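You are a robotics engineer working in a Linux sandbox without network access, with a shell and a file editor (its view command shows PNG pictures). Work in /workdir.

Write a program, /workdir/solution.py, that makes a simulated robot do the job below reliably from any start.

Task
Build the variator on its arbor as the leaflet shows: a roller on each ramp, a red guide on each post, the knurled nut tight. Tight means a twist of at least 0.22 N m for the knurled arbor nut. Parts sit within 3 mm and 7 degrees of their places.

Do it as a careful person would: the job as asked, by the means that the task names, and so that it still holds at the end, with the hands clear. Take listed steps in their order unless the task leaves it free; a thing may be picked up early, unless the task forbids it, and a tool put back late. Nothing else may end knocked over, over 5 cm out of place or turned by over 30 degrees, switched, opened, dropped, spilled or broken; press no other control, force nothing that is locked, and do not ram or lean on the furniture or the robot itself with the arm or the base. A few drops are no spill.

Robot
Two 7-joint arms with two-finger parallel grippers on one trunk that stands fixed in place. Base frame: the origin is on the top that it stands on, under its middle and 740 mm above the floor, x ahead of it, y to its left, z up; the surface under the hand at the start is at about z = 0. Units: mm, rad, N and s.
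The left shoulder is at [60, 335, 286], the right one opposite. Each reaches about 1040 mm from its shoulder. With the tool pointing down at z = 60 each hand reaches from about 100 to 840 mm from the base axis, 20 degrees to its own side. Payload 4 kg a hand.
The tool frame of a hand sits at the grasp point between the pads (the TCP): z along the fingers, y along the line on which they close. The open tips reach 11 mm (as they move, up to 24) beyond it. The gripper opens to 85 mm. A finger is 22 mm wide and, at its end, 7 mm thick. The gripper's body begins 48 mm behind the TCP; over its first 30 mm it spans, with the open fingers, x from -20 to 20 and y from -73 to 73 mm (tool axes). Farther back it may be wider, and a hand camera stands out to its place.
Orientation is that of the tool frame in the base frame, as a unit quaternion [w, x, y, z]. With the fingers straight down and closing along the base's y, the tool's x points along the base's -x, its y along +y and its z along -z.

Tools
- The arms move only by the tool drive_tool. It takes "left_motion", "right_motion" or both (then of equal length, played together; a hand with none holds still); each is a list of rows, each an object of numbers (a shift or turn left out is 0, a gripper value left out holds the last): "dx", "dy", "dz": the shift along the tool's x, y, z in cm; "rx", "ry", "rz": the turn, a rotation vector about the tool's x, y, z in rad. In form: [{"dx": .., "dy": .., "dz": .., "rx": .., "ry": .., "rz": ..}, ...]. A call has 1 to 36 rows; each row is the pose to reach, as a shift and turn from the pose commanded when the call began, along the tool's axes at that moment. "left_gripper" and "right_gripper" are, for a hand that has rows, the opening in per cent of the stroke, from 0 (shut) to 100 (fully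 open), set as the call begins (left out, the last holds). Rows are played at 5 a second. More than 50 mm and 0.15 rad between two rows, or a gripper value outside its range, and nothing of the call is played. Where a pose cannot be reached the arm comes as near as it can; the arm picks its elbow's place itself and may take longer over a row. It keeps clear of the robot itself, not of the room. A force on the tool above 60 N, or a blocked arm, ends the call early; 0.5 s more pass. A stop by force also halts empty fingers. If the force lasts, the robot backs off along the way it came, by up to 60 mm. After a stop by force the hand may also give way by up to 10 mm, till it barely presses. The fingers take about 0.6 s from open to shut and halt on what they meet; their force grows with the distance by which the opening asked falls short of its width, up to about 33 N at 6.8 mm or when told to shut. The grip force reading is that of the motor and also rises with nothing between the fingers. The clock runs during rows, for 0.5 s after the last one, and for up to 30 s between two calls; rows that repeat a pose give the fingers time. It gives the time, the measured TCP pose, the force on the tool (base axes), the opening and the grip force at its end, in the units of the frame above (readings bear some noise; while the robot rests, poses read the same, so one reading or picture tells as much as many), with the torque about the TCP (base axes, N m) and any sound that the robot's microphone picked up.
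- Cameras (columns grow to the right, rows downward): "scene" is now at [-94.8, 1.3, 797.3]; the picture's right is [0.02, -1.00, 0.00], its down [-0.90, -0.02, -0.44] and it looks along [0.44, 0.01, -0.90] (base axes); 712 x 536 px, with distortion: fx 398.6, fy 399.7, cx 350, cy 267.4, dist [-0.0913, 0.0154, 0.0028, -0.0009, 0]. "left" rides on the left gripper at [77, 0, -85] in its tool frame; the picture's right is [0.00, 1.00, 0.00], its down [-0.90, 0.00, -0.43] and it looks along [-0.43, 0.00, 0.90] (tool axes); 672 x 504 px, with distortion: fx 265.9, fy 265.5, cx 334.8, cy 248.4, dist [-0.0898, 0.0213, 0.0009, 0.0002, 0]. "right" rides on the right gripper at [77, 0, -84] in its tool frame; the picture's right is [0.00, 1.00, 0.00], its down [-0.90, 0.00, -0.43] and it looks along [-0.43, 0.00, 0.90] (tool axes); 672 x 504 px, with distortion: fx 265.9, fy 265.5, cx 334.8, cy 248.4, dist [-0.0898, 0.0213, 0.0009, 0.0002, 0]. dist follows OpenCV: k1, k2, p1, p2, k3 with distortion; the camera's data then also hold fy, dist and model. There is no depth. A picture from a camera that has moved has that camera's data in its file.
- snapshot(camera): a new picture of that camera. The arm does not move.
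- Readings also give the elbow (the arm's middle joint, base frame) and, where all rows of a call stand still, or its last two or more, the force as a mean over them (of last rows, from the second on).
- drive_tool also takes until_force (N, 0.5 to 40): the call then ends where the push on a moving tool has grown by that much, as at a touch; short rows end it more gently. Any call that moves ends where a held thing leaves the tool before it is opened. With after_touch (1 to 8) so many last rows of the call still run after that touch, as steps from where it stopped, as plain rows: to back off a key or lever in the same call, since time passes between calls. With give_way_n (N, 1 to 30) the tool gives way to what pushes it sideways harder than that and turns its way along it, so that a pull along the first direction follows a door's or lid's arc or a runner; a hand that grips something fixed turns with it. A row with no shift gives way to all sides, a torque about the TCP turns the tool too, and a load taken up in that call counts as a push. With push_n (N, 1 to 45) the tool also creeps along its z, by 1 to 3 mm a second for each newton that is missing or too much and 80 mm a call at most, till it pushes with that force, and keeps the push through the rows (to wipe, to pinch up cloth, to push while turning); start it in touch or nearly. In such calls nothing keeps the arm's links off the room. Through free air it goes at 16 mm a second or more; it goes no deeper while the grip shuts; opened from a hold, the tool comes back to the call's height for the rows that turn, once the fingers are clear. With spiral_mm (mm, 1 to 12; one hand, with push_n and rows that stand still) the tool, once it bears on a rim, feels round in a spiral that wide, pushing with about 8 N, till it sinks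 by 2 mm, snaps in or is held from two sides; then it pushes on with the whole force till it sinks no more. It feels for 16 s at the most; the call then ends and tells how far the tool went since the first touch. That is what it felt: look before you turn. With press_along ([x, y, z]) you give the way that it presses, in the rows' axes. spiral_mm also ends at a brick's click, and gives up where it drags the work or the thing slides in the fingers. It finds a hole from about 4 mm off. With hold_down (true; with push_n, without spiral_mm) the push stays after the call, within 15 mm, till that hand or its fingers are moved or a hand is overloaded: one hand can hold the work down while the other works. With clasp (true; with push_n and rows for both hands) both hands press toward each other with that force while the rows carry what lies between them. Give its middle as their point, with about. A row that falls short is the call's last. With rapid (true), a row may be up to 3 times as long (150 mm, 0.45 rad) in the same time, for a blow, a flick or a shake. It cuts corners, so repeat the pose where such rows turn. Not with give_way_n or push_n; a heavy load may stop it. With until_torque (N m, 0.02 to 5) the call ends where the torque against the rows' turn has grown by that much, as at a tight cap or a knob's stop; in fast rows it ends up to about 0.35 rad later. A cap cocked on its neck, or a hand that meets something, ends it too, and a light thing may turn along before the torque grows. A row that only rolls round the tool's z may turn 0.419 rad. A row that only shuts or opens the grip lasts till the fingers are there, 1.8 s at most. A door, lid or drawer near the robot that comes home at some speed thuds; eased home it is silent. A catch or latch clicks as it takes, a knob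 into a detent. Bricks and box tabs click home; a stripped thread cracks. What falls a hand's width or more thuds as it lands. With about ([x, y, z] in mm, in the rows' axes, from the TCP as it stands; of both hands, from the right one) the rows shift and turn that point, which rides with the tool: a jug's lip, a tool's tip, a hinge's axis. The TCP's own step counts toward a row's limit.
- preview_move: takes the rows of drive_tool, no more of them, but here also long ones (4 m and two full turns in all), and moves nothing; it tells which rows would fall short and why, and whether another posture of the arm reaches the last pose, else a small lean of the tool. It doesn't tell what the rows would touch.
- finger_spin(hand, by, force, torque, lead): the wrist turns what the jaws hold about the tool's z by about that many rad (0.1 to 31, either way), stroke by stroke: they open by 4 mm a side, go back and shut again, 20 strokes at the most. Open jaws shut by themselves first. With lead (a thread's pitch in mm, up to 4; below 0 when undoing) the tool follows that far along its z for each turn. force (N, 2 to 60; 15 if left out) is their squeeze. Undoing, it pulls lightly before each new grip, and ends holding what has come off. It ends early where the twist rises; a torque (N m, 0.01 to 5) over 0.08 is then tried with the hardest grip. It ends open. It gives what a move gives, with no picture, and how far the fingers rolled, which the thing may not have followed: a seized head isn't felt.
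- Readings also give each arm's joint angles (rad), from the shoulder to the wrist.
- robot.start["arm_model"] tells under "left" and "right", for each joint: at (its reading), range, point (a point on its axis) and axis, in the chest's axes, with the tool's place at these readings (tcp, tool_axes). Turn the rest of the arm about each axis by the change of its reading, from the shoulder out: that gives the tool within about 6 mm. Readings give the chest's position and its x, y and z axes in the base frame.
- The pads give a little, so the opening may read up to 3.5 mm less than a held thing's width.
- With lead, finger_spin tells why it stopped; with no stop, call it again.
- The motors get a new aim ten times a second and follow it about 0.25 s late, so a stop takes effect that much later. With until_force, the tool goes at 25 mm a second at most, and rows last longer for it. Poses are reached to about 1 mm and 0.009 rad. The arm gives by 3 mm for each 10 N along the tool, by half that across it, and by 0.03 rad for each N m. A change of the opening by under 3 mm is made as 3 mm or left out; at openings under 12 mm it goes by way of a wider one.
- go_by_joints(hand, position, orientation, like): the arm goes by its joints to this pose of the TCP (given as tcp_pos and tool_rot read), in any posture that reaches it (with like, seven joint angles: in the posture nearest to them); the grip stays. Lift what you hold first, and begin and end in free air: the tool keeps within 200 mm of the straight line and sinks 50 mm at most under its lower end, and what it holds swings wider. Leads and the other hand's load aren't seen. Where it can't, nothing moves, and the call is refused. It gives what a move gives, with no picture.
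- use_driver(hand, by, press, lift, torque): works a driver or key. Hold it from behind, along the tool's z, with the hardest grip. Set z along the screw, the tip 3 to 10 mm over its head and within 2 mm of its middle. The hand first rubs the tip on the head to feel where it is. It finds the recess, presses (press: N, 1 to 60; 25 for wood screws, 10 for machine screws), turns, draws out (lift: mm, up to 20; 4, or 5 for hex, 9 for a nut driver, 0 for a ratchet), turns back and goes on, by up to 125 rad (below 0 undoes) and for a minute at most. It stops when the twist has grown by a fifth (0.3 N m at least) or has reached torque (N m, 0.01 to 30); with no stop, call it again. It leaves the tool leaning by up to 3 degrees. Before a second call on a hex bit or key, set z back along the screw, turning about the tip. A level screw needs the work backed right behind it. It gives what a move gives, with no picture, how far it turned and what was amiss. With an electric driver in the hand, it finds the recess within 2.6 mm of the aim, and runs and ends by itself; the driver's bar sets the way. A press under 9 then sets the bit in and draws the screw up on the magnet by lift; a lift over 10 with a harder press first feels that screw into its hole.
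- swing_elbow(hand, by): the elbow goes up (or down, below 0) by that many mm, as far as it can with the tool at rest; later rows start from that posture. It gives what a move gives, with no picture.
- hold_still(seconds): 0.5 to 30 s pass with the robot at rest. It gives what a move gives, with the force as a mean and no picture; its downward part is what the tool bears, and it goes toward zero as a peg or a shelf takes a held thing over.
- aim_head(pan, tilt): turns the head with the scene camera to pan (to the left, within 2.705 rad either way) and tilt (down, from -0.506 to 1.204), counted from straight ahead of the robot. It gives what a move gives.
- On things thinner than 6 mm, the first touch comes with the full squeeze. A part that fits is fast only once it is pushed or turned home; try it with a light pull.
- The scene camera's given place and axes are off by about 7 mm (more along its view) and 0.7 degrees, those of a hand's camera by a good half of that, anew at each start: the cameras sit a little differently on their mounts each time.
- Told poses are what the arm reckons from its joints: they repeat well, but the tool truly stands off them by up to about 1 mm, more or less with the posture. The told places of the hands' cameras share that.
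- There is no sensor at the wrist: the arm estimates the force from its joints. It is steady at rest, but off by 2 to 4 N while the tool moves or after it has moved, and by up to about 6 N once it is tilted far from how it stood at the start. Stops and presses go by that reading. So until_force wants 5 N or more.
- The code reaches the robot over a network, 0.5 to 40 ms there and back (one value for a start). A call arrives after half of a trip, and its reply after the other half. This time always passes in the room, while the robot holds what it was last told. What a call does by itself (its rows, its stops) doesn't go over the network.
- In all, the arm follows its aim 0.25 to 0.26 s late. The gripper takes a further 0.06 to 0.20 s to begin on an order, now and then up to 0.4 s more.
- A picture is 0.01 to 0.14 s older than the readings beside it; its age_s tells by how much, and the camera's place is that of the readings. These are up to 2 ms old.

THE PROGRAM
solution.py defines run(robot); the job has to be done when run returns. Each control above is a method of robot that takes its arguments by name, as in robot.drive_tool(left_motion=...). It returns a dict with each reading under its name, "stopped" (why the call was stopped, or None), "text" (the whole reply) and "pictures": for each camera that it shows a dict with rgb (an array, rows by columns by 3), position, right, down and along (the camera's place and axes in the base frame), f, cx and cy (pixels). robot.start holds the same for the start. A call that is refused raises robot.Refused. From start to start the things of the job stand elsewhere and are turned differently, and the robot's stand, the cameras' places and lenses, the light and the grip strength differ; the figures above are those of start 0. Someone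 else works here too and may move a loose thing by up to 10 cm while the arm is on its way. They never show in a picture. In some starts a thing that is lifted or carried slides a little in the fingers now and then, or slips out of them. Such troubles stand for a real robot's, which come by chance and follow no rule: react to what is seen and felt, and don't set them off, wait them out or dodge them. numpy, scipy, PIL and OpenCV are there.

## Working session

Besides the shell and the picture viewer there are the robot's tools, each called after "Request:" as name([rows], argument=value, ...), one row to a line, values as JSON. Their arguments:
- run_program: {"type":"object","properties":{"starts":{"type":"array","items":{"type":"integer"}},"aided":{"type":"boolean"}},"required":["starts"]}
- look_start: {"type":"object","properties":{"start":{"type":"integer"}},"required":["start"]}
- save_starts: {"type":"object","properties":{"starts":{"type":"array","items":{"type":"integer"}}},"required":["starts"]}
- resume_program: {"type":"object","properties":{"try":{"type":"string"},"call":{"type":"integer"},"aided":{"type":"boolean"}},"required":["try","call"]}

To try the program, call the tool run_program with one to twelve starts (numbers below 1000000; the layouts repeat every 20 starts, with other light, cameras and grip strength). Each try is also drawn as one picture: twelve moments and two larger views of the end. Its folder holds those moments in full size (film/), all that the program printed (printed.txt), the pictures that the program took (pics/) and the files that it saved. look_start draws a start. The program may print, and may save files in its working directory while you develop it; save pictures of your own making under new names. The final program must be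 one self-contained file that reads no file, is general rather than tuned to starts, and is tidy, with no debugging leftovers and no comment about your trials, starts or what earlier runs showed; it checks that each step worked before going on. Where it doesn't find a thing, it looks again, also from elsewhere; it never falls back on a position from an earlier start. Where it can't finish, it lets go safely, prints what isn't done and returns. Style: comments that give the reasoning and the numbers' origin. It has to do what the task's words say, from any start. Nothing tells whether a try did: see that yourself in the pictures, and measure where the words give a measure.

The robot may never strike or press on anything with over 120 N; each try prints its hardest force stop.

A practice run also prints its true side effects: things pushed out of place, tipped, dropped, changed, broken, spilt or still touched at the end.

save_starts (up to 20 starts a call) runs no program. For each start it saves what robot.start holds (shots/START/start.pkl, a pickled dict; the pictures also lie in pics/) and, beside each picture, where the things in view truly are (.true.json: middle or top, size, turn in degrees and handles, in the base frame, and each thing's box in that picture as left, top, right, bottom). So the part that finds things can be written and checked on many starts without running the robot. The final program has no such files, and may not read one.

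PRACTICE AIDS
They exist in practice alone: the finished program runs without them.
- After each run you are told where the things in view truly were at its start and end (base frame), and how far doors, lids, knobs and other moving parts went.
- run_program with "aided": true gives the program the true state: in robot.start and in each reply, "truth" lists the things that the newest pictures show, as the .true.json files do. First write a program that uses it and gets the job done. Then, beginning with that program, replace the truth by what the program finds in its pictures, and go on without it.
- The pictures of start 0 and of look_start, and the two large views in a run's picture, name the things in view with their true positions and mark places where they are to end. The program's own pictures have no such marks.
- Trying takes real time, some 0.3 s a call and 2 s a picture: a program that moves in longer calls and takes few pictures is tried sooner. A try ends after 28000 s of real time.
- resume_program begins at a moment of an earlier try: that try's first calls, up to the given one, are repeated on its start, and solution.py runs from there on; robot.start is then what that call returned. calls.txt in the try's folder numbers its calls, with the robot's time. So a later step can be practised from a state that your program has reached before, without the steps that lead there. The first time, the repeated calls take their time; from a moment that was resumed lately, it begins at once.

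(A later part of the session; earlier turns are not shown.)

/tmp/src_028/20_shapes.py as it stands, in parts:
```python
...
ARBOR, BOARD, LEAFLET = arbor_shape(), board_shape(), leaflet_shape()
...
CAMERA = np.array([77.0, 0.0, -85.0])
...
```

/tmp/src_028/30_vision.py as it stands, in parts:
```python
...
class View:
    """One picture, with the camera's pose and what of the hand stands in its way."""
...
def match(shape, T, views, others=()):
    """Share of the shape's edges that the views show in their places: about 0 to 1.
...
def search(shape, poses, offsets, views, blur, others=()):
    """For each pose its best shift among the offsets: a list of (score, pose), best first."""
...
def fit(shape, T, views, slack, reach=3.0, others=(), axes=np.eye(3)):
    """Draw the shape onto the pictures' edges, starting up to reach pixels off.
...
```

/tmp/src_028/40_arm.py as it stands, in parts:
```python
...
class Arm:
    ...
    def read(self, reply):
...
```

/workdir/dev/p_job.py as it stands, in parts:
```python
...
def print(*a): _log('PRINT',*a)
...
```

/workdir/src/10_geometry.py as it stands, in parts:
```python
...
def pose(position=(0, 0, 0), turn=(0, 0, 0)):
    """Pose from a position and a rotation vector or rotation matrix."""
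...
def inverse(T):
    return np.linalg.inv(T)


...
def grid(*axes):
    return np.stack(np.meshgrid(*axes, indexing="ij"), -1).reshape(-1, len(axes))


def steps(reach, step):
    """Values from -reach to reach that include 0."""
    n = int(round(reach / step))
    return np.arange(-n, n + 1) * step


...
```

Request:
run_program(starts=[200,201,202,203,204,205,206,207,208,209])

```text
start 200: the program ran to its end; ended at 1032 s after 736 calls; force stops 0; side effects: none; picture: runs/029_start200/film.png
truly, at the start (base frame, mm): brass spacer middle [265.0, 230.0, 23.0], turned -90.0 degrees; drive boss middle [188.0, 66.0, 17.0], turned 124.0 degrees; variator pulley middle [395.0, 280.0, 33.0], turned -90.0 degrees; roller weight middle [255.0, -40.0, 21.0], turned -90.0 degrees; roller weight middle [255.0, -95.0, 21.0], turned -90.0 degrees; roller weight middle [255.0, -150.0, 21.0], turned -90.0 degrees; roller weight middle [310.0, -40.0, 21.0], turned -90.0 degrees; roller weight middle [310.0, -95.0, 21.0], turned -90.0 degrees; roller weight middle [310.0, -150.0, 21.0], turned -90.0 degrees; ramp plate middle [415.0, -80.0, 26.0], turned -90.0 degrees; slide guide middle [213.0, -167.0, 21.0], turned 121.0 degrees; slide guide middle [363.0, -280.0, 6.0], turned -138.0 degrees; slide guide middle [433.0, -236.0, 21.0], turned -19.0 degrees; arbor washer middle [435.0, -185.0, 22.0], turned -90.0 degrees; knurled arbor nut middle [156.0, 203.0, 8.0], turned 162.0 degrees; variator arbor middle [360.0, 90.0, 63.0], turned -90.0 degrees
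truly, at the end (base frame, mm): variator pulley middle [360.0, 91.0, 77.0], turned 152.0 degrees; ramp plate middle [360.0, 91.0, 96.0], turned -88.0 degrees; slide guide middle [322.0, 90.0, 93.0], turned -178.0 degrees; slide guide middle [378.0, 124.0, 93.0], turned 62.0 degrees; slide guide middle [380.0, 58.0, 93.0], turned -58.0 degrees; knurled arbor nut middle [360.0, 91.0, 112.0], turned 129.0 degrees
the pulley has slipped out of the fingers
The pulley is not where it was; looking round there.
the ramp plate has slipped out of the fingers
The variator is built and its nut is tight.

start 201: the program ran to its end; ended at 1015 s after 779 calls; force stops 0; side effects: none; picture: runs/029_start201/film.png
truly, at the start (base frame, mm): brass spacer middle [265.0, 230.0, 23.0], turned -90.0 degrees; drive boss middle [192.0, 7.0, 17.0], turned -36.0 degrees; variator pulley middle [395.0, 280.0, 33.0], turned -90.0 degrees; roller weight middle [255.0, -40.0, 21.0], turned -90.0 degrees; roller weight middle [255.0, -95.0, 21.0], turned -90.0 degrees; roller weight middle [255.0, -150.0, 21.0], turned -90.0 degrees; roller weight middle [310.0, -40.0, 21.0], turned -90.0 degrees; roller weight middle [310.0, -95.0, 21.0], turned -90.0 degrees; roller weight middle [310.0, -150.0, 21.0], turned -90.0 degrees; ramp plate middle [415.0, -80.0, 26.0], turned -90.0 degrees; slide guide middle [164.0, -210.0, 9.0], turned 81.0 degrees; slide guide middle [380.0, -185.0, 21.0], turned -80.0 degrees; slide guide middle [329.0, -244.0, 21.0], turned 124.0 degrees; arbor washer middle [435.0, -185.0, 22.0], turned -90.0 degrees; knurled arbor nut middle [165.0, 311.0, 8.0], turned 173.0 degrees; variator leaflet middle [614.0, 101.0, 133.0], turned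 -89.0 degrees
truly, at the end (base frame, mm): variator pulley middle [360.0, 91.0, 77.0], turned -87.0 degrees; ramp plate middle [360.0, 91.0, 96.0], turned -88.0 degrees; slide guide middle [378.0, 125.0, 93.0], turned 63.0 degrees; slide guide middle [381.0, 59.0, 93.0], turned -58.0 degrees; slide guide middle [323.0, 90.0, 93.0], turned -178.0 degrees; knurled arbor nut middle [360.0, 91.0, 112.0], turned 180.0 degrees
no clear way for the right arm
the right arm cannot get down to the nut that way
no clear way for the right arm
The variator is built and its nut is tight.

start 202: the program ran to its end; ended at 2027 s after 1630 calls; force stops 0; side effects: none; picture: runs/029_start202/film.png
truly, at the start (base frame, mm): brass spacer middle [265.0, 280.0, 23.0], turned -90.0 degrees; drive boss middle [179.0, 145.0, 12.0], turned 86.0 degrees; variator pulley middle [395.0, 330.0, 33.0], turned -90.0 degrees; roller weight middle [255.0, 10.0, 21.0], turned -90.0 degrees; roller weight middle [255.0, -45.0, 21.0], turned -90.0 degrees; roller weight middle [255.0, -100.0, 21.0], turned -90.0 degrees; roller weight middle [310.0, 10.0, 21.0], turned -90.0 degrees; roller weight middle [310.0, -45.0, 21.0], turned -90.0 degrees; roller weight middle [310.0, -100.0, 21.0], turned -90.0 degrees; ramp plate middle [415.0, -30.0, 26.0], turned -90.0 degrees; slide guide middle [283.0, -197.0, 21.0], turned -130.0 degrees; slide guide middle [341.0, -197.0, 21.0], turned 125.0 degrees; slide guide middle [489.0, -135.0, 21.0], turned 136.0 degrees; arbor washer middle [435.0, -135.0, 22.0], turned -90.0 degrees; knurled arbor nut middle [198.0, 415.0, 14.0], turned 25.0 degrees; variator leaflet middle [613.0, 101.0, 133.0], turned -91.0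 degrees
truly, at the end (base frame, mm): brass spacer middle [363.0, 139.0, 15.0], turned 98.0 degrees; drive boss middle [133.0, 89.0, 12.0], turned 89.0 degrees; variator pulley middle [337.0, 246.0, 33.0], turned -91.0 degrees; roller weight middle [194.0, -74.0, 21.0], turned -91.0 degrees; roller weight middle [193.0, -129.0, 21.0], turned -91.0 degrees; roller weight middle [193.0, -184.0, 21.0], turned -91.0 degrees; roller weight middle [249.0, -74.0, 21.0], turned -91.0 degrees; roller weight middle [248.0, -129.0, 21.0], turned -91.0 degrees; roller weight middle [248.0, -184.0, 21.0], turned -91.0 degrees; ramp plate middle [353.0, -114.0, 26.0], turned -91.0 degrees; slide guide middle [220.0, -280.0, 21.0], turned -131.0 degrees; slide guide middle [278.0, -280.0, 21.0], turned 124.0 degrees; slide guide middle [487.0, -188.0, 8.0], turned -160.0 degrees; arbor washer middle [372.0, -220.0, 22.0], turned -91.0 degrees; knurled arbor nut middle [144.0, 369.0, 14.0], turned -95.0 degrees
the spacer has slipped out of the fingers
The spacer is not where it was; looking round there.
the spacer has slid in the fingers
The spacer is not where it was; looking round there.
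Looking for the spacer all over the bench.
the spacer was not found
Looking for the spacer all over the bench.
the spacer was not found
Looking for the spacer all over the bench.
the spacer was not found
Looking for the spacer all over the bench.
the spacer was not found
Looking for the spacer all over the bench.
the spacer was not found
Looking for the spacer all over the bench.
the spacer was not found
Looking for the spacer all over the bench.
the spacer was not found
Looking for the spacer all over the bench.
the spacer was not found
Looking for the spacer all over the bench.
the spacer was not found
Looking for the spacer all over the bench.
the spacer was not found
Looking for the spacer all over the bench.
the spacer was not found
Looking for the spacer all over the bench.
the spacer was not found
Looking for the spacer all over the bench.
the spacer was not found
Looking for the spacer all over the bench.
the spacer was not found
Looking for the spacer all over the bench.
the spacer was not found
Looking for the spacer all over the bench.
the spacer was not found
Looking for the spacer all over the bench.
the spacer was not found
Not fitted: spacer, drive boss, pulley, roller, roller, roller, roller, roller, roller, ramp plate, guide, guide, guide, washer, nut

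start 203: the program ran to its end; ended at 899 s after 657 calls; force stops 0; side effects: none; picture: runs/029_start203/film.png
truly, at the start (base frame, mm): brass spacer middle [265.0, 230.0, 23.0], turned -90.0 degrees; drive boss middle [238.0, 180.0, 29.0], turned 121.0 degrees; variator pulley middle [356.0, 227.0, 33.0], turned -90.0 degrees; roller weight middle [255.0, -40.0, 21.0], turned -90.0 degrees; roller weight middle [255.0, -95.0, 21.0], turned -90.0 degrees; roller weight middle [255.0, -150.0, 21.0], turned -90.0 degrees; roller weight middle [310.0, -40.0, 21.0], turned -90.0 degrees; roller weight middle [310.0, -95.0, 21.0], turned -90.0 degrees; roller weight middle [310.0, -150.0, 21.0], turned -90.0 degrees; ramp plate middle [415.0, -80.0, 26.0], turned -90.0 degrees; slide guide middle [185.0, 103.0, 9.0], turned 47.0 degrees; slide guide middle [453.0, -226.0, 21.0], turned -85.0 degrees; slide guide middle [472.0, -274.0, 9.0], turned 5.0 degrees; arbor washer middle [435.0, -185.0, 22.0], turned -90.0 degrees; knurled arbor nut middle [286.0, 417.0, 20.0], turned 100.0 degrees; variator leaflet middle [610.0, 132.0, 133.0], turned -89.0 degrees
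truly, at the end (base frame, mm): variator pulley middle [360.0, 90.0, 77.0], turned -89.0 degrees; ramp plate middle [360.0, 90.0, 96.0], turned -90.0 degrees; slide guide middle [380.0, 124.0, 93.0], turned 60.0 degrees; slide guide middle [323.0, 90.0, 93.0], turned -180.0 degrees; slide guide middle [380.0, 57.0, 93.0], turned -59.0 degrees; knurled arbor nut middle [360.0, 90.0, 112.0], turned -25.0 degrees
The variator is built and its nut is tight.

start 204: the program ran to its end; ended at 1008 s after 720 calls; force stops 0; side effects: none; picture: runs/029_start204/film.png
truly, at the start (base frame, mm): brass spacer middle [265.0, 230.0, 23.0], turned -90.0 degrees; drive boss middle [177.0, 141.0, 12.0], turned -90.0 degrees; variator pulley middle [395.0, 280.0, 33.0], turned -90.0 degrees; roller weight middle [255.0, -40.0, 21.0], turned -90.0 degrees; roller weight middle [255.0, -95.0, 21.0], turned -90.0 degrees; roller weight middle [255.0, -150.0, 21.0], turned -90.0 degrees; roller weight middle [310.0, -40.0, 21.0], turned -90.0 degrees; roller weight middle [310.0, -95.0, 21.0], turned -90.0 degrees; roller weight middle [310.0, -150.0, 21.0], turned -90.0 degrees; ramp plate middle [415.0, -80.0, 26.0], turned -90.0 degrees; slide guide middle [176.0, -204.0, 6.0], turned -146.0 degrees; slide guide middle [338.0, -181.0, 21.0], turned 78.0 degrees; slide guide middle [397.0, -200.0, 21.0], turned -77.0 degrees; arbor washer middle [435.0, -185.0, 22.0], turned -90.0 degrees; knurled arbor nut middle [264.0, 290.0, 20.0], turned -71.0 degrees; variator arbor middle [360.0, 90.0, 63.0], turned -90.0 degrees
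truly, at the end (base frame, mm): variator pulley middle [360.0, 91.0, 77.0], turned -91.0 degrees; ramp plate middle [360.0, 91.0, 96.0], turned -91.0 degrees; slide guide middle [381.0, 124.0, 93.0], turned 60.0 degrees; slide guide middle [322.0, 92.0, 93.0], turned 179.0 degrees; slide guide middle [379.0, 58.0, 93.0], turned -62.0 degrees; knurled arbor nut middle [360.0, 90.0, 112.0], turned -99.0 degrees
The variator is built and its nut is tight.

start 205: the program ran to its end; ended at 1027 s after 763 calls; force stops 0; side effects: none; picture: runs/029_start205/film.png
truly, at the start (base frame, mm): brass spacer middle [265.0, 230.0, 23.0], turned -90.0 degrees; drive boss middle [237.0, 335.0, 29.0], turned 71.0 degrees; variator pulley middle [395.0, 280.0, 33.0], turned -90.0 degrees; roller weight middle [255.0, -40.0, 21.0], turned -90.0 degrees; roller weight middle [255.0, -95.0, 21.0], turned -90.0 degrees; roller weight middle [255.0, -150.0, 21.0], turned -90.0 degrees; roller weight middle [310.0, -40.0, 21.0], turned -90.0 degrees; roller weight middle [310.0, -95.0, 21.0], turned -90.0 degrees; roller weight middle [310.0, -150.0, 21.0], turned -90.0 degrees; ramp plate middle [415.0, -80.0, 26.0], turned -90.0 degrees; slide guide middle [195.0, -266.0, 9.0], turned 120.0 degrees; slide guide middle [362.0, -272.0, 9.0], turned -89.0 degrees; slide guide middle [296.0, -243.0, 21.0], turned -34.0 degrees; arbor washer middle [435.0, -185.0, 22.0], turned -90.0 degrees; knurled arbor nut middle [192.0, 225.0, 8.0], turned -58.0 degrees; variator leaflet middle [619.0, 121.0, 133.0], turned -91.0 degrees
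truly, at the end (base frame, mm): variator pulley middle [360.0, 91.0, 77.0], turned -92.0 degrees; ramp plate middle [360.0, 90.0, 96.0], turned -92.0 degrees; slide guide middle [322.0, 92.0, 93.0], turned 178.0 degrees; slide guide middle [378.0, 57.0, 93.0], turned -62.0 degrees; slide guide middle [381.0, 123.0, 93.0], turned 58.0 degrees; arbor washer middle [360.0, 91.0, 103.0], turned -82.0 degrees; knurled arbor nut middle [360.0, 90.0, 112.0], turned -33.0 degrees
the spacer has slipped out of the fingers
The spacer is not where it was; looking round there.
The variator is built and its nut is tight.

start 206: the program ran to its end; ended at 1100 s after 799 calls; force stops 0; side effects: none; picture: runs/029_start206/film.png
truly, at the start (base frame, mm): brass spacer middle [265.0, 230.0, 23.0], turned -90.0 degrees; drive boss middle [271.0, 38.0, 29.0], turned -147.0 degrees; variator pulley middle [395.0, 280.0, 33.0], turned -90.0 degrees; roller weight middle [255.0, -40.0, 21.0], turned -90.0 degrees; roller weight middle [255.0, -95.0, 21.0], turned -90.0 degrees; roller weight middle [255.0, -150.0, 21.0], turned -90.0 degrees; roller weight middle [310.0, -40.0, 21.0], turned -90.0 degrees; roller weight middle [310.0, -95.0, 21.0], turned -90.0 degrees; roller weight middle [310.0, -150.0, 21.0], turned -90.0 degrees; ramp plate middle [415.0, -80.0, 26.0], turned -90.0 degrees; slide guide middle [223.0, -272.0, 9.0], turned 111.0 degrees; slide guide middle [337.0, -183.0, 21.0], turned -56.0 degrees; slide guide middle [382.0, -279.0, 9.0], turned -177.0 degrees; arbor washer middle [435.0, -185.0, 22.0], turned -90.0 degrees; knurled arbor nut middle [243.0, 390.0, 20.0], turned -109.0 degrees; variator leaflet middle [600.0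, 90.0, 133.0], turned -90.0 degrees
truly, at the end (base frame, mm): variator pulley middle [360.0, 90.0, 77.0], turned -92.0 degrees; ramp plate middle [360.0, 90.0, 96.0], turned -91.0 degrees; slide guide middle [323.0, 91.0, 93.0], turned 178.0 degrees; slide guide middle [379.0, 56.0, 93.0], turned -61.0 degrees; slide guide middle [380.0, 123.0, 93.0], turned 58.0 degrees; knurled arbor nut middle [360.0, 90.0, 112.0], turned 157.0 degrees
the pulley has slipped out of the fingers
the ramp plate has slipped out of the fingers
the ramp plate has slipped out of the fingers
The ramp plate is not where it was; looking round there.
Looking for the ramp plate all over the bench.
The variator is built and its nut is tight.

start 207: the program ran to its end; ended at 1031 s after 755 calls; force stops 0; side effects: none; picture: runs/029_start207/film.png
truly, at the start (base frame, mm): brass spacer middle [215.0, 180.0, 23.0], turned -90.0 degrees; drive boss middle [216.0, 129.0, 29.0], turned 54.0 degrees; variator pulley middle [345.0, 230.0, 33.0], turned -90.0 degrees; roller weight middle [205.0, -90.0, 21.0], turned -90.0 degrees; roller weight middle [205.0, -145.0, 21.0], turned -90.0 degrees; roller weight middle [205.0, -200.0, 21.0], turned -90.0 degrees; roller weight middle [260.0, -90.0, 21.0], turned -90.0 degrees; roller weight middle [260.0, -145.0, 21.0], turned -90.0 degrees; roller weight middle [260.0, -200.0, 21.0], turned -90.0 degrees; ramp plate middle [365.0, -130.0, 26.0], turned -90.0 degrees; slide guide middle [142.0, -290.0, 9.0], turned -102.0 degrees; slide guide middle [341.0, -297.0, 21.0], turned -20.0 degrees; slide guide middle [467.0, -226.0, 9.0], turned 80.0 degrees; arbor washer middle [385.0, -235.0, 22.0], turned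 -90.0 degrees; knurled arbor nut middle [173.0, 305.0, 20.0], turned -3.0 degrees; variator leaflet middle [563.0, 66.0, 133.0], turned -92.0 degrees
truly, at the end (base frame, mm): variator pulley middle [310.0, 40.0, 77.0], turned -90.0 degrees; ramp plate middle [309.0, 40.0, 96.0], turned -90.0 degrees; slide guide middle [329.0, 74.0, 93.0], turned 59.0 degrees; slide guide middle [329.0, 7.0, 93.0], turned -59.0 degrees; slide guide middle [271.0, 40.0, 93.0], turned -180.0 degrees; knurled arbor nut middle [310.0, 40.0, 112.0], turned 70.0 degrees
The roller is not where it was; looking round there.
the roller has slipped out of the fingers
The variator is built and its nut is tight.

start 208: the program ran to its end; ended at 884 s after 633 calls; force stops 0; side effects: none; picture: runs/029_start208/film.png
truly, at the start (base frame, mm): brass spacer middle [265.0, 230.0, 23.0], turned -90.0 degrees; drive boss middle [251.0, 346.0, 29.0], turned 38.0 degrees; variator pulley middle [395.0, 280.0, 33.0], turned -90.0 degrees; roller weight middle [255.0, -40.0, 21.0], turned -90.0 degrees; roller weight middle [255.0, -95.0, 21.0], turned -90.0 degrees; roller weight middle [255.0, -150.0, 21.0], turned -90.0 degrees; roller weight middle [310.0, -40.0, 21.0], turned -90.0 degrees; roller weight middle [310.0, -95.0, 21.0], turned -90.0 degrees; roller weight middle [310.0, -150.0, 21.0], turned -90.0 degrees; ramp plate middle [415.0, -80.0, 26.0], turned -90.0 degrees; slide guide middle [257.0, 0.0, 21.0], turned 75.0 degrees; slide guide middle [373.0, -170.0, 21.0], turned 65.0 degrees; slide guide middle [441.0, -241.0, 21.0], turned 61.0 degrees; arbor washer middle [435.0, -185.0, 22.0], turned -90.0 degrees; knurled arbor nut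 middle [184.0, 221.0, 8.0], turned 154.0 degrees; variator leaflet middle [600.0, 90.0, 133.0], turned -90.0 degrees
truly, at the end (base frame, mm): variator pulley middle [360.0, 91.0, 77.0], turned -90.0 degrees; ramp plate middle [361.0, 90.0, 96.0], turned -90.0 degrees; slide guide middle [380.0, 57.0, 93.0], turned -60.0 degrees; slide guide middle [323.0, 91.0, 93.0], turned -180.0 degrees; slide guide middle [380.0, 124.0, 93.0], turned 60.0 degrees; arbor washer middle [361.0, 91.0, 103.0], turned -84.0 degrees; knurled arbor nut middle [360.0, 90.0, 112.0], turned 171.0 degrees
The variator is built and its nut is tight.

start 209: the program ran to its end; ended at 991 s after 737 calls; force stops 0; side effects: none; picture: runs/029_start209/film.png
truly, at the start (base frame, mm): brass spacer middle [215.0, 230.0, 23.0], turned -90.0 degrees; drive boss middle [128.0, 295.0, 12.0], turned -91.0 degrees; variator pulley middle [345.0, 280.0, 33.0], turned -90.0 degrees; roller weight middle [205.0, -40.0, 21.0], turned -90.0 degrees; roller weight middle [205.0, -95.0, 21.0], turned -90.0 degrees; roller weight middle [205.0, -150.0, 21.0], turned -90.0 degrees; roller weight middle [260.0, -40.0, 21.0], turned -90.0 degrees; roller weight middle [260.0, -95.0, 21.0], turned -90.0 degrees; roller weight middle [260.0, -150.0, 21.0], turned -90.0 degrees; ramp plate middle [365.0, -80.0, 26.0], turned -90.0 degrees; slide guide middle [175.0, -8.0, 21.0], turned -81.0 degrees; slide guide middle [288.0, -278.0, 9.0], turned 92.0 degrees; slide guide middle [337.0, -175.0, 21.0], turned -151.0 degrees; arbor washer middle [385.0, -185.0, 22.0], turned -90.0 degrees; knurled arbor nut middle [137.0, 338.0, 8.0], turned -175.0 degrees; variator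 leaflet middle [563.0, 144.0, 133.0], turned -90.0 degrees
truly, at the end (base frame, mm): variator pulley middle [311.0, 90.0, 77.0], turned -88.0 degrees; ramp plate middle [310.0, 91.0, 96.0], turned -88.0 degrees; slide guide middle [329.0, 124.0, 93.0], turned 62.0 degrees; slide guide middle [272.0, 89.0, 93.0], turned -178.0 degrees; slide guide middle [331.0, 57.0, 93.0], turned -58.0 degrees; arbor washer middle [311.0, 90.0, 103.0], turned -67.0 degrees; knurled arbor nut middle [310.0, 90.0, 112.0], turned 86.0 degrees
the nut is no longer seen where it was
The nut is not where it was; looking round there.
The variator is built and its nut is tight.
```

View /workdir/runs/029_start202/film.png

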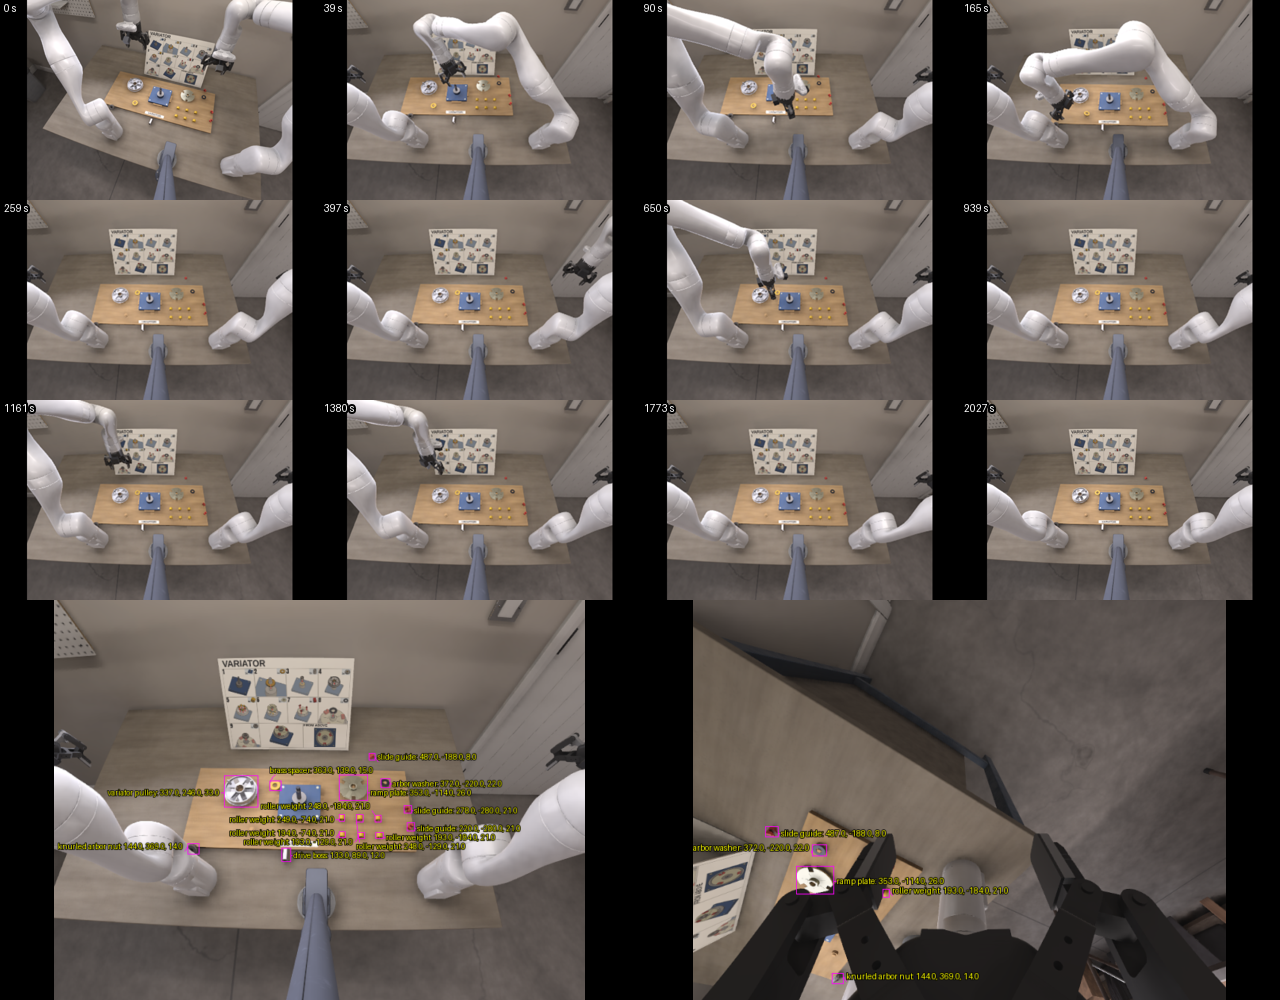

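```bash
cd /workdir; ls runs/029_start202 | head; ls runs/029_start202/pics | head -150 | tr '\n' ' '; head -130 runs/029_start202/calls.txt | cut -c1-170
```

```text
calls.txt
film
film.png
pics
printed.txt
solution.py
000_left.json 000_left.png 000_right.json 000_right.png 000_scene.json 000_scene.png 010_scene.json 010_scene.png 015_right.json 015_right.png 018_right.json 018_right.png 021_right.json 021_right.png 025_right.json 025_right.png 028_right.json 028_right.png 032_right.json 032_right.png 035_right.json 035_right.png 039_right.json 039_right.png 042_right.json 042_right.png 046_right.json 046_right.png 049_right.json 049_right.png 052_right.json 052_right.png 056_right.json 056_right.png 062_left.json 062_left.png 065_left.json 065_left.png 068_left.json 068_left.png 072_left.json 072_left.png 075_left.json 075_left.png 079_left.json 079_left.png 082_left.json 082_left.png 086_left.json 086_left.png 091_left.json 091_left.png 094_left.json 094_left.png 097_left.json 097_left.png 1002_left.json 1002_left.png 1005_left.json 1005_left.png 1008_left.json 1008_left.png 1012_left.json 1012_left.png 1015_left.json 1015_left.png 1018_left.json 1018_left.png 101_left.json 101_left.png 1021_left.json 1021_left.png 1024_left.json 1024_left.png 1029_right.json 1029_right.png 1032_right.json 1032_right.png 1035_right.json 1035_right.png 1038_right.json 1038_right.png 1041_right.json 1041_right.png 1045_right.json 1045_right.png 1048_right.json 1048_right.png 104_left.json 104_left.png 1051_right.json 1051_right.png 1054_right.json 1054_right.png 1057_right.json 1057_right.png 1060_right.json 1060_right.png 1066_left.json 1066_left.png 1069_left.json 1069_left.png 1072_left.json 1072_left.png 1075_left.json 1075_left.png 1078_left.json 1078_left.png 1081_left.json 1081_left.png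 1085_left.json 1085_left.png 1088_left.json 1088_left.png 108_left.json 108_left.png 1091_left.json 1091_left.png 1094_left.json 1094_left.png 1097_left.json 1097_left.png 1100_left.json 1100_left.png 1103_left.json 1103_left.png 1108_right.json 1108_right.png 1112_right.json 1112_right.png 1115_right.json 1115_right.png 1118_right.json 1118_right.png 111_left.json 111_left.png 1121_right.json 1121_right.png 1124_right.json 1124_right.png 1127_right.json 1127_right.png 1130_right.json 1130_right.png 1133_right.json 1133_right.png 1136_right.json 1136_right.png 1139_right.json 1139_right.png 1 0.1 s preview_move
2 4.4 s drive_tool
3 8.7 s drive_tool
4 8.7 s preview_move
5 13.1 s drive_tool
6 17.4 s drive_tool
7 18.6 s aim_head
8 18.6 s snapshot
9 19.1 s preview_move
10 22.4 s drive_tool
11 25.5 s drive_tool
12 25.5 s snapshot
13 25.6 s preview_move
14 27.2 s drive_tool
15 27.2 s snapshot
16 27.3 s preview_move
17 29.3 s drive_tool
18 29.3 s snapshot
19 29.4 s preview_move
20 32.0 s drive_tool
21 32.0 s snapshot
22 32.2 s preview_move
23 34.9 s drive_tool
24 35.0 s snapshot
25 35.2 s preview_move
26 38.7 s drive_tool
27 38.7 s snapshot
28 39.0 s preview_move
29 42.1 s drive_tool
30 42.1 s snapshot
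31 42.4 s preview_move
32 45.1 s drive_tool
33 45.1 s snapshot
34 45.7 s preview_move
35 49.4 s drive_tool
36 49.4 s snapshot
37 49.5 s preview_move
38 51.7 s drive_tool
39 51.8 s snapshot
40 51.8 s preview_move
41 53.7 s drive_tool
42 53.8 s snapshot
43 53.8 s preview_move
44 55.9 s drive_tool
45 55.9 s snapshot
46 56.0 s preview_move
47 58.2 s drive_tool
48 58.2 s snapshot
49 58.3 s preview_move
50 60.0 s drive_tool
51 60.1 s preview_move
52 63.6 s drive_tool
53 63.6 s snapshot
54 63.8 s preview_move
55 65.3 s drive_tool
56 65.3 s snapshot
57 65.5 s preview_move
58 67.4 s drive_tool
59 67.4 s snapshot
60 67.6 s preview_move
61 70.2 s drive_tool
62 70.2 s snapshot
63 70.4 s preview_move
64 73.1 s drive_tool
65 73.1 s snapshot
66 73.3 s preview_move
67 77.0 s drive_tool
68 77.0 s snapshot
69 77.3 s preview_move
70 80.4 s drive_tool
71 80.5 s snapshot
72 80.7 s preview_move
73 83.5 s drive_tool
74 83.5 s snapshot
75 84.2 s preview_move
76 87.3 s drive_tool
77 90.4 s drive_tool
78 90.5 s snapshot
79 90.5 s preview_move
80 92.6 s drive_tool
81 92.7 s snapshot
82 92.7 s preview_move
83 94.7 s drive_tool
84 94.8 s snapshot
85 94.8 s preview_move
86 96.7 s drive_tool
87 96.8 s snapshot
88 96.8 s preview_move
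89 98.9 s drive_tool
90 99.0 s snapshot
91 129.0 s preview_move
92 131.3 s drive_tool
93 131.3 s snapshot
94 131.4 s preview_move
95 132.7 s drive_tool
96 132.7 s snapshot
97 132.8 s preview_move
98 134.1 s drive_tool
99 134.1 s snapshot
100 134.6 s preview_move
101 137.9 s drive_tool
102 138.2 s preview_move
103 142.9 s drive_tool
104 147.0 s drive_tool
105 147.0 s preview_move
106 147.0 s snapshot
107 148.4 s drive_tool
108 150.9 s drive_tool
109 152.3 s drive_tool
110 154.4 s drive_tool
111 154.5 s preview_move
112 155.7 s drive_tool
113 156.8 s drive_tool
114 157.1 s preview_move
115 158.4 s drive_tool
116 158.4 s snapshot
117 158.5 s preview_move
118 160.8 s drive_tool
119 160.8 s snapshot
120 160.9 s preview_move
121 162.2 s drive_tool
122 162.3 s snapshot
123 163.4 s preview_move
124 165.0 s drive_tool
125 165.1 s snapshot
126 165.1 s preview_move
127 166.8 s drive_tool
128 166.9 s snapshot
129 166.9 s preview_move
130 168.6 s drive_tool
```

```bash
cd /workdir; sed -n 130,200p runs/029_start202/calls.txt | tr '\n' ';'; echo; ls runs/029_start202/pics | grep png | awk -F_ '$1>=115 && $1<=230' | sort -n | tr '\n' ' '; ls runs/029_start202/film; cat runs/029_start202/pics/142_*.json | head -40
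```

```text
130 168.6 s drive_tool;131 168.7 s snapshot;132 170.2 s preview_move;133 172.5 s drive_tool;134 172.5 s snapshot;135 172.6 s preview_move;136 173.9 s drive_tool;137 173.9 s snapshot;138 173.9 s preview_move;139 175.3 s drive_tool;140 175.3 s snapshot;141 175.7 s preview_move;142 177.4 s drive_tool;143 177.4 s preview_move;144 177.4 s snapshot;145 178.8 s drive_tool;146 180.7 s drive_tool;147 181.8 s drive_tool;148 184.0 s drive_tool;149 184.1 s preview_move;150 187.3 s drive_tool;151 187.4 s snapshot;152 189.6 s drive_tool;153 189.7 s preview_move;154 193.2 s drive_tool;155 193.2 s snapshot;156 194.5 s drive_tool;157 195.4 s drive_tool;158 199.1 s drive_tool;159 200.6 s drive_tool;160 203.6 s drive_tool;161 203.9 s preview_move;162 207.2 s drive_tool;163 210.5 s drive_tool;164 210.6 s snapshot;165 210.6 s preview_move;166 211.9 s drive_tool;167 212.0 s snapshot;168 212.0 s preview_move;169 213.3 s drive_tool;170 213.4 s snapshot;171 214.5 s preview_move;172 215.6 s drive_tool;173 215.6 s snapshot;174 215.7 s preview_move;175 217.0 s drive_tool;176 217.0 s snapshot;177 217.1 s preview_move;178 218.4 s drive_tool;179 218.4 s snapshot;180 221.9 s preview_move;181 224.1 s drive_tool;182 224.1 s snapshot;183 224.1 s preview_move;184 225.8 s drive_tool;185 225.9 s snapshot;186 225.9 s preview_move;187 227.7 s drive_tool;188 227.7 s snapshot;189 230.3 s preview_move;190 232.5 s drive_tool;191 232.5 s snapshot;192 232.6 s preview_move;193 233.9 s drive_tool;194 233.9 s snapshot;195 234.0 s preview_move;196 235.3 s drive_tool;197 235.3 s snapshot;198 236.4 s preview_move;199 237.7 s drive_tool;200 237.7 s snapshot;
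123_right.png 134_right.png 137_right.png 140_right.png 144_right.png 147_right.png 150_right.png 153_right.png 157_right.png 160_right.png 164_right.png 172_right.png 176_right.png 187_right.png 190_right.png 193_right.png 196_right.png 199_right.png 203_right.png 206_right.png 209_right.png 212_right.png 216_right.png 219_right.png 222_right.png 225_right.png 228_right.png 00_0s.png
01_39s.png
02_90s.png
03_165s.png
04_259s.png
05_397s.png
06_650s.png
07_939s.png
08_1161s.png
09_1380s.png
10_1773s.png
11_2027s.pngcat: 'runs/029_start202/pics/142_*.json': No such file or directory
```

```bash
cd /workdir; python - <<'EOF'
import cv2,numpy as np,json
n=[104,108,111,114,123,134,137,140,144,147,150,153,157,160,164,172,176,187,190,193]
import glob
fs=sorted(glob.glob('runs/029_start202/pics/*.png'),key=lambda f:int(f.split('/')[-1].split('_')[0]))
fs=[f for f in fs if 104<=int(f.split('/')[-1].split('_')[0])<=193]
ims=[]
for f in fs[:20]:
    im=cv2.resize(cv2.imread(f),(400,300));cv2.putText(im,f.split('/')[-1],(5,20),0,0.6,(0,255,255),2);ims.append(im)
while len(ims)%4: ims.append(np.zeros_like(ims[0]))
cv2.imwrite('pics/a.png',np.vstack([np.hstack(ims[i:i+4]) for i in range(0,len(ims),4)]))
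print([f.split('/')[-1] for f in fs])
EOF
```

```text
['104_left.png', '108_left.png', '111_left.png', '114_left.png', '123_right.png', '134_right.png', '137_right.png', '140_right.png', '144_right.png', '147_right.png', '150_right.png', '153_right.png', '157_right.png', '160_right.png', '164_right.png', '172_right.png', '176_right.png', '187_right.png', '190_right.png', '193_right.png']
```

View /workdir/pics/a.png

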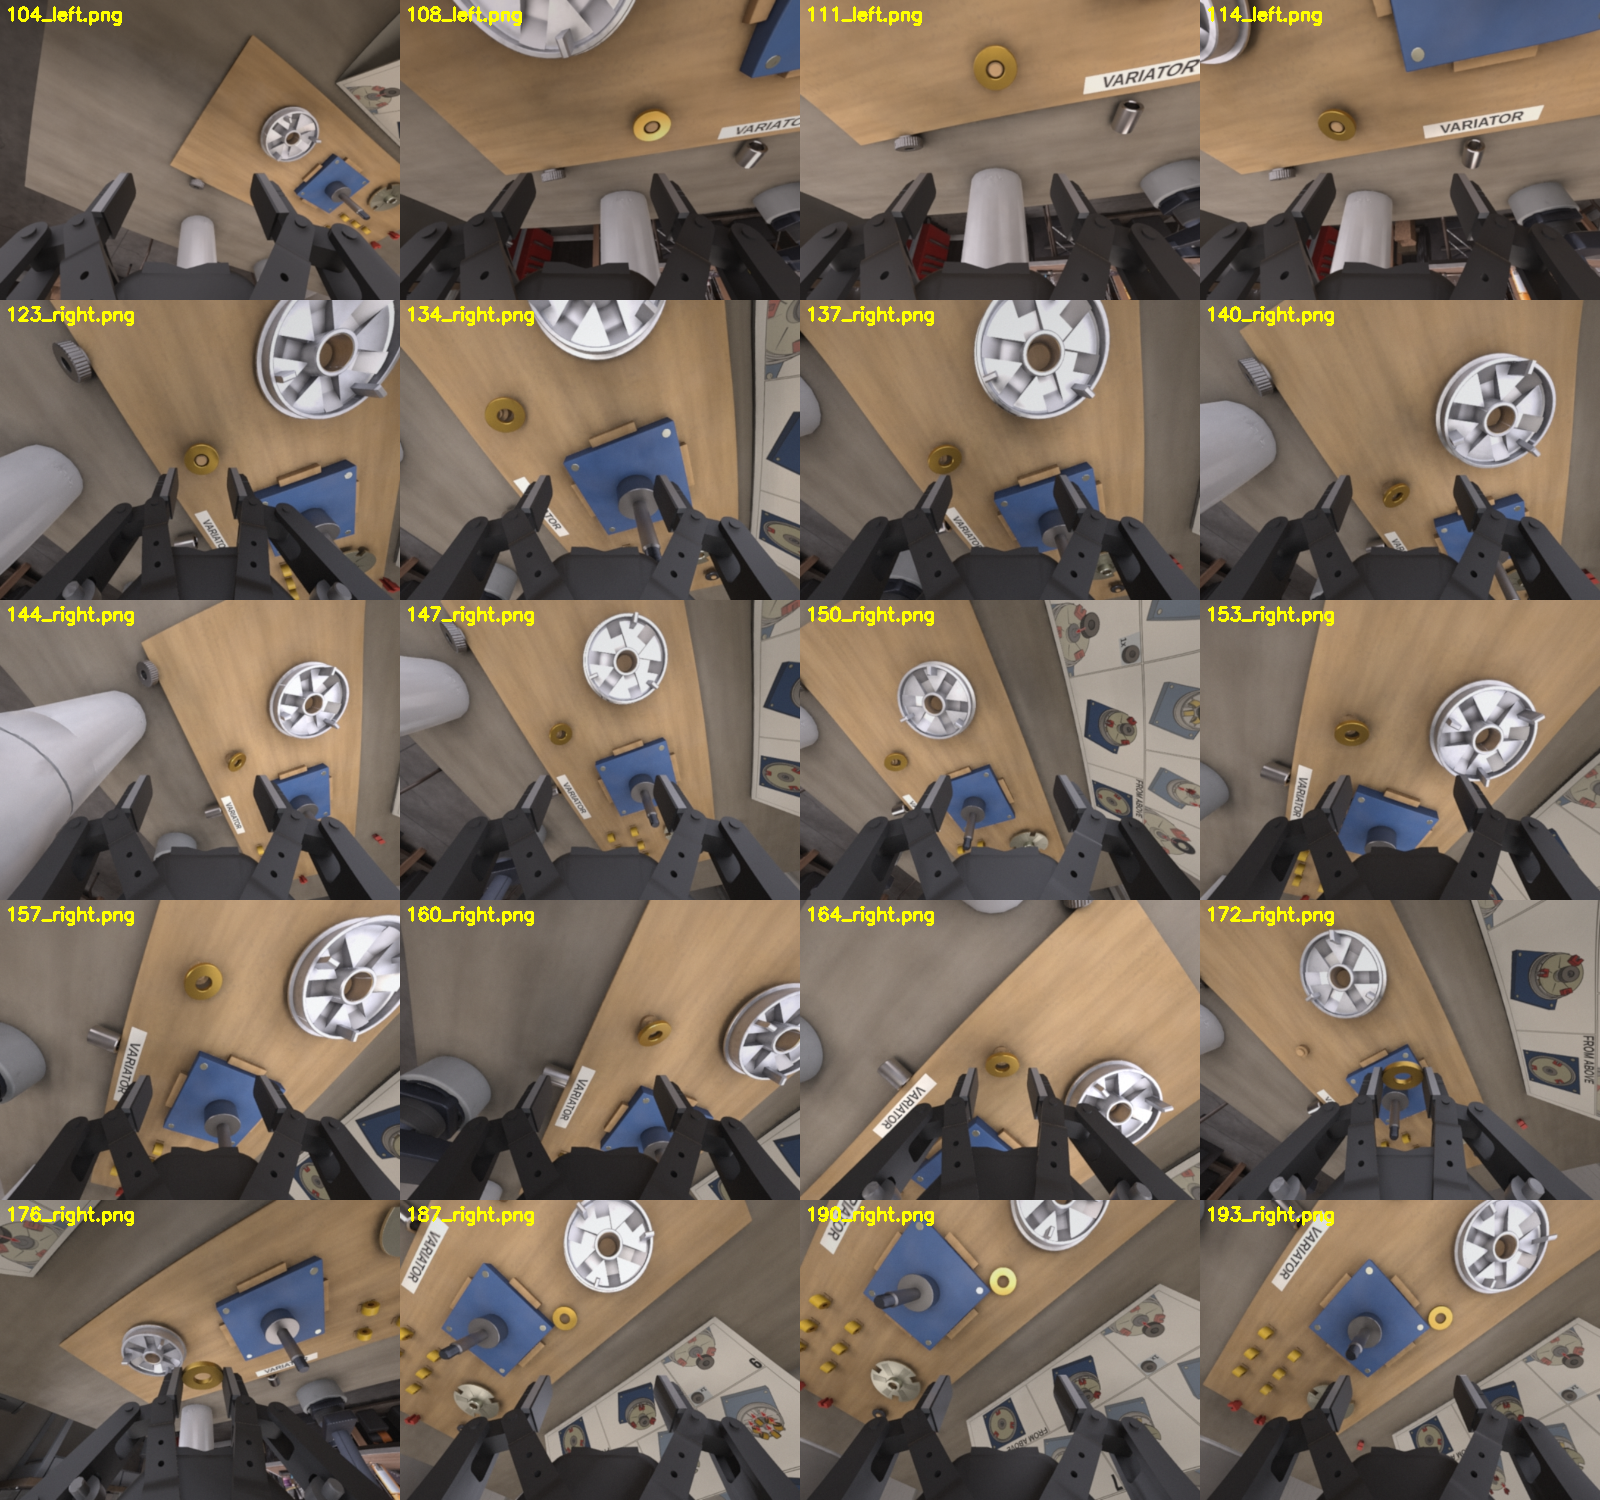

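```bash
cd /workdir; cat dev/lib.py | head -80; cat runs/029_start202/pics/172_right.json | tr -d '\n ' ; echo; cat runs/029_start202/pics/176_right.json | tr -d '\n '
```

```text
import sys,glob,pickle,json; sys.path.insert(0,'/workdir/dev')
import cam
exec(compile(''.join(open(f).read() for f in sorted(glob.glob('/workdir/src/*.py'))),'src','exec'))
_log=lambda *a:print(*a)
np.set_printoptions(precision=2,suppress=True,linewidth=200)
def records(run):
    out=[]
    with open(f'{run}/rec.pkl','rb') as f:
        while True:
            try: out.append(pickle.load(f))
            except EOFError: return out
def unpack(p): return {**p,'rgb':cv2.imdecode(p['rgb'],cv2.IMREAD_COLOR)}
def asdict(v): return dict(position=v.eye,right=v.pose[:3,0],down=v.pose[:3,1],along=v.pose[:3,2],f=v.focal[0],fy=v.focal[1],cx=v.middle[0],cy=v.middle[1],dist=v.lens,rgb=v.rgb)
def overlay(things,v,c,half,n=360,others=()):
    q=cam.aim(asdict(v),c,half,n);im=q['rgb']
    for shape,T in things:
        pts=visible_edges(shape,T,v,others)[0]
        if len(pts):
            for u in cam.proj(q,pts): cv2.circle(im,tuple(int(round(a*16)) for a in u),12,(0,255,0),-1,cv2.LINE_AA,4)
    return im
def full(things,v):
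    im=v.rgb.copy()
    for shape,T in things:
        for u in visible_edges(shape,T,v)[1]: im[int(round(u[1])),int(round(u[0]))]=(0,255,0)
    return im
def truth0(s): return json.load(open(f'/workdir/shots/{s%20}/pics/000_scene.true.json'))['things']
class End(BaseException): pass
class Replay:
    class Refused(Exception): pass
    def __init__(s,run,stop=None):
        s.R=records(run); s.n=0; s.stop=stop; s.start=s._get(0)
    def _get(s,i):
        r=dict(s.R[i][2])
        if r.get('pictures'): r['pictures']={c:unpack(p) for c,p in r['pictures'].items()}
        return r
    def __getattr__(s,name):
        def call(**kw):
            if name=='preview_move' and (s.n+1>=len(s.R) or s.R[s.n+1][0]!=name): return {}
            s.n+=1
            while s.n<len(s.R) and s.R[s.n][0]=='preview_move' and name!='preview_move': s.n+=1
            if s.n>=len(s.R) or s.n==s.stop: raise End()
            if s.R[s.n][0]!=name: print('DIVERGED at',s.n,name,s.R[s.n][0]); raise End()
            if 'refused' in s.R[s.n][2]: raise s.Refused(s.R[s.n][2]['refused'])
            return s._get(s.n)
        return call
def views_of(run,fixes=None):
    """{call number: View}"""
    R=records(run);out={};last=R[0][2]
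    if fixes is None:
        st=pickle.load(open(f'{run}/state.pkl','rb'));fixes={h:st[h][0] for h in('left','right') if h in st}
    for n,(name,kw,r) in enumerate(R):
        if 'time_s' in r and 'left_tcp_pos' in r: last=r
        if name=='snapshot':
            c=kw['camera'];hand=[]
            if c!='scene':
                w,*q=last[c+'_tool_rot'];hand=[(fingers(int(round(last[c+'_width']))),pose(last[c+'_tcp_pos'],Rotation.from_quat([*q,w]).as_matrix()))]
            out[n]=View(unpack(r['pictures'][c]),fixes.get(c,np.eye(4)),hand);out[n].cam=c
    return out
def survey_of(run):
    """bench, survey views, calibration views, truth"""
    V=views_of(run);st=pickle.load(open(run+'/state.pkl','rb'));rp=Replay(run)
    b=Bench(rp);A=st['right'][1]
    b.arbor=b.board=A;b.leaflet=A@st['leaflet']@shift(z=4)
    sv=[v for h in('left','right') for n,v in V.items() if st[h][3]<n<=st[h][4]]
    cv=[v for h in('left','right') for n,v in V.items() if st[h][2]<n<=st[h][3]]
    return b,sv,cv,truth0(int(run.split('start')[1]))
def states(run):
    out=[]
    with open(f'{run}/states.pkl','rb') as f:
        while True:
            try: out.append(pickle.load(f))
            except EOFError: return out
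def run_views(run):
    f=states(run)[0]['fix'];return views_of(run,dict(left=f[0],right=f[1]))
def crop(v,half=30,n=400,z=25,things=()):
    return overlay(things,v,apply(v.hand[0][1],(0,0,z)),half,n)
{"position":[398.6,207.0,233.0],"right":[0.8646,-0.5024,0.0056],"down":[-0.4556,-0.7792,0.4304],"along":[-0.212,-0.3747,-0.9027],"f":265.9,"cx":334.8,"cy":248.4,"fy":265.5,"dist":[-0.0898,0.0213,0.0009,0.0002,0],"model":"radial","age_s":0.033}
{"position":[453.5,87.0,205.5],"right":[-0.5005,-0.8657,0.001],"down":[-0.6233,0.3613,0.6935],"along":[-0.6007,0.3465,-0.7205],"f":265.9,"cx":334.8,"cy":248.4,"fy":265.5,"dist":[-0.0898,0.0213,0.0009,0.0002,0],"model":"radial","age_s":0.022}
```

```bash
cd /workdir; cat > /tmp/t30.py <<'EOF'
exec(open('/workdir/dev/lib.py').read())
def load(run,name):
    p=json.load(open(f'runs/{run}/pics/{name}.json'));p['rgb']=cv2.imread(f'runs/{run}/pics/{name}.png')[:,:,::-1].copy();return View(p)
def tool(v):
    R=np.array([[0,1,0],[-0.9,0,-0.43],[-0.43,0,0.9]]).T;u,_,w=np.linalg.svd(R)
    return v.told@inverse(pose(CAMERA,u@w))
EOF
cat > /tmp/t31.py <<'EOF'
exec(open('/tmp/t30.py').read())
for n in '160 164 172 176 187 190'.split():
    v=load('029_start202',n+'_right');T=tool(v)
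    best=[]
    for c in ((360,140),(300,56),(330,98)):
        poses=[pose((*c,0),(0,0,y)) for y in steps(0.04,0.02)]
        s,A=search(ARBOR,poses,grid(steps(30,1.5),steps(30,1.5),[0]),[v],1.5)[0]
        A=fit(ARBOR,A,[v],(5,5,5,0.02,0.02,0.05),4);best.append((match(ARBOR,A,[v]),A))
    s,A=max(best,key=lambda r:r[0])
    print(n,'tool',T[:3,3],'z',T[:3,2],'arbor',A[:3,3],'%.2f'%s)
EOF
python /tmp/t31.py
```

```text
160 tool [173.26 146.28  85.85] z [-0.  0. -1.] arbor [299.62  64.3   -0.19] 0.18
164 tool [217.32 186.8   74.72] z [-0.17  0.17 -0.97] arbor [301.    67.94  -0.35] 0.22
172 tool [360.35 140.24 147.94] z [ 0.01 -0.   -1.  ] arbor [303.62  54.05  -2.37] 0.45
176 tool [367.02 136.94 149.1 ] z [-0.27  0.16 -0.95] arbor [291.67  55.81  -5.64] 0.83
187 tool [416.77 163.11 149.31] z [-0.    0.01 -1.  ] arbor [311.36  62.76  -0.31] 0.44
190 tool [415.48  88.11 149.16] z [ 0.  0. -1.] arbor [304.95  53.94  -0.87] 0.47
```

```bash
cd /workdir; cat > /tmp/t31.py <<'EOF'
exec(open('/tmp/t30.py').read())
for n in '104_left 108_left 114_left 123_right 134_right 137_right 140_right 144_right 147_right 150_right'.split():
    v=load('029_start202',n);T=tool(v)
    best=[]
    for c in ((360,140),(300,56),(330,98)):
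        poses=[pose((*c,0),(0,0,y)) for y in steps(0.04,0.02)]
        s,A=search(ARBOR,poses,grid(steps(20,1.5),steps(20,1.5),[0]),[v],1.5)[0]
        A=fit(ARBOR,A,[v],(5,5,5,0.02,0.02,0.05),4);best.append((match(ARBOR,A,[v]),A))
    s,A=max(best,key=lambda r:r[0])
    print(n,'tool',T[:3,3],'z',T[:3,2],'arbor',A[:3,3],'%.2f'%s)
EOF
python /tmp/t31.py; python - <<'EOF'
import cv2,numpy as np
d='/workdir/runs/029_start202/'
ims=[cv2.imread(d+'pics/'+f) for f in ('123_right.png','134_right.png')]
ims2=[cv2.resize(cv2.imread(d+'film/'+f),(672,504)) for f in ('02_90s.png','03_165s.png')]
cv2.imwrite('/workdir/pics/a.png',np.vstack([np.hstack(ims),np.hstack(ims2)]))
EOF
```

```text
104_left tool [332.43 497.95 219.15] z [ 0.  0. -1.] arbor [362.   147.79   2.36] 0.79
108_left tool [277.05 334.76  91.84] z [-0.34  0.08 -0.94] arbor [311.1   77.89   0.25] 0.01
114_left tool [251.26 227.46  91.41] z [-0.33  0.08 -0.94] arbor [364.43 143.44  -0.96] 0.22
123_right tool [265.69 279.56  73.62] z [ 0.  0. -1.] arbor [357.79 139.82  -2.98] 0.36
134_right tool [341.04 192.45  79.31] z [-0.  0. -1.] arbor [358.45 142.56  -0.98] 0.34
137_right tool [271.62 168.55  78.59] z [ 0.  0. -1.] arbor [301.72  58.92  -1.35] 0.27
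140_right tool [240.16 236.26  78.17] z [ 0.  0. -1.] arbor [294.68  62.49   1.09] 0.18
144_right tool [179.31 261.24 157.1 ] z [ 0.  0. -1.] arbor [300.06  51.26  -4.72] 0.35
147_right tool [272.32 168.69 157.89] z [ 0. -0. -1.] arbor [301.    48.74  -7.57] 0.62
150_right tool [403.26 167.81 157.41] z [-0. -0. -1.] arbor [306.87  57.5    0.42] 0.53
```

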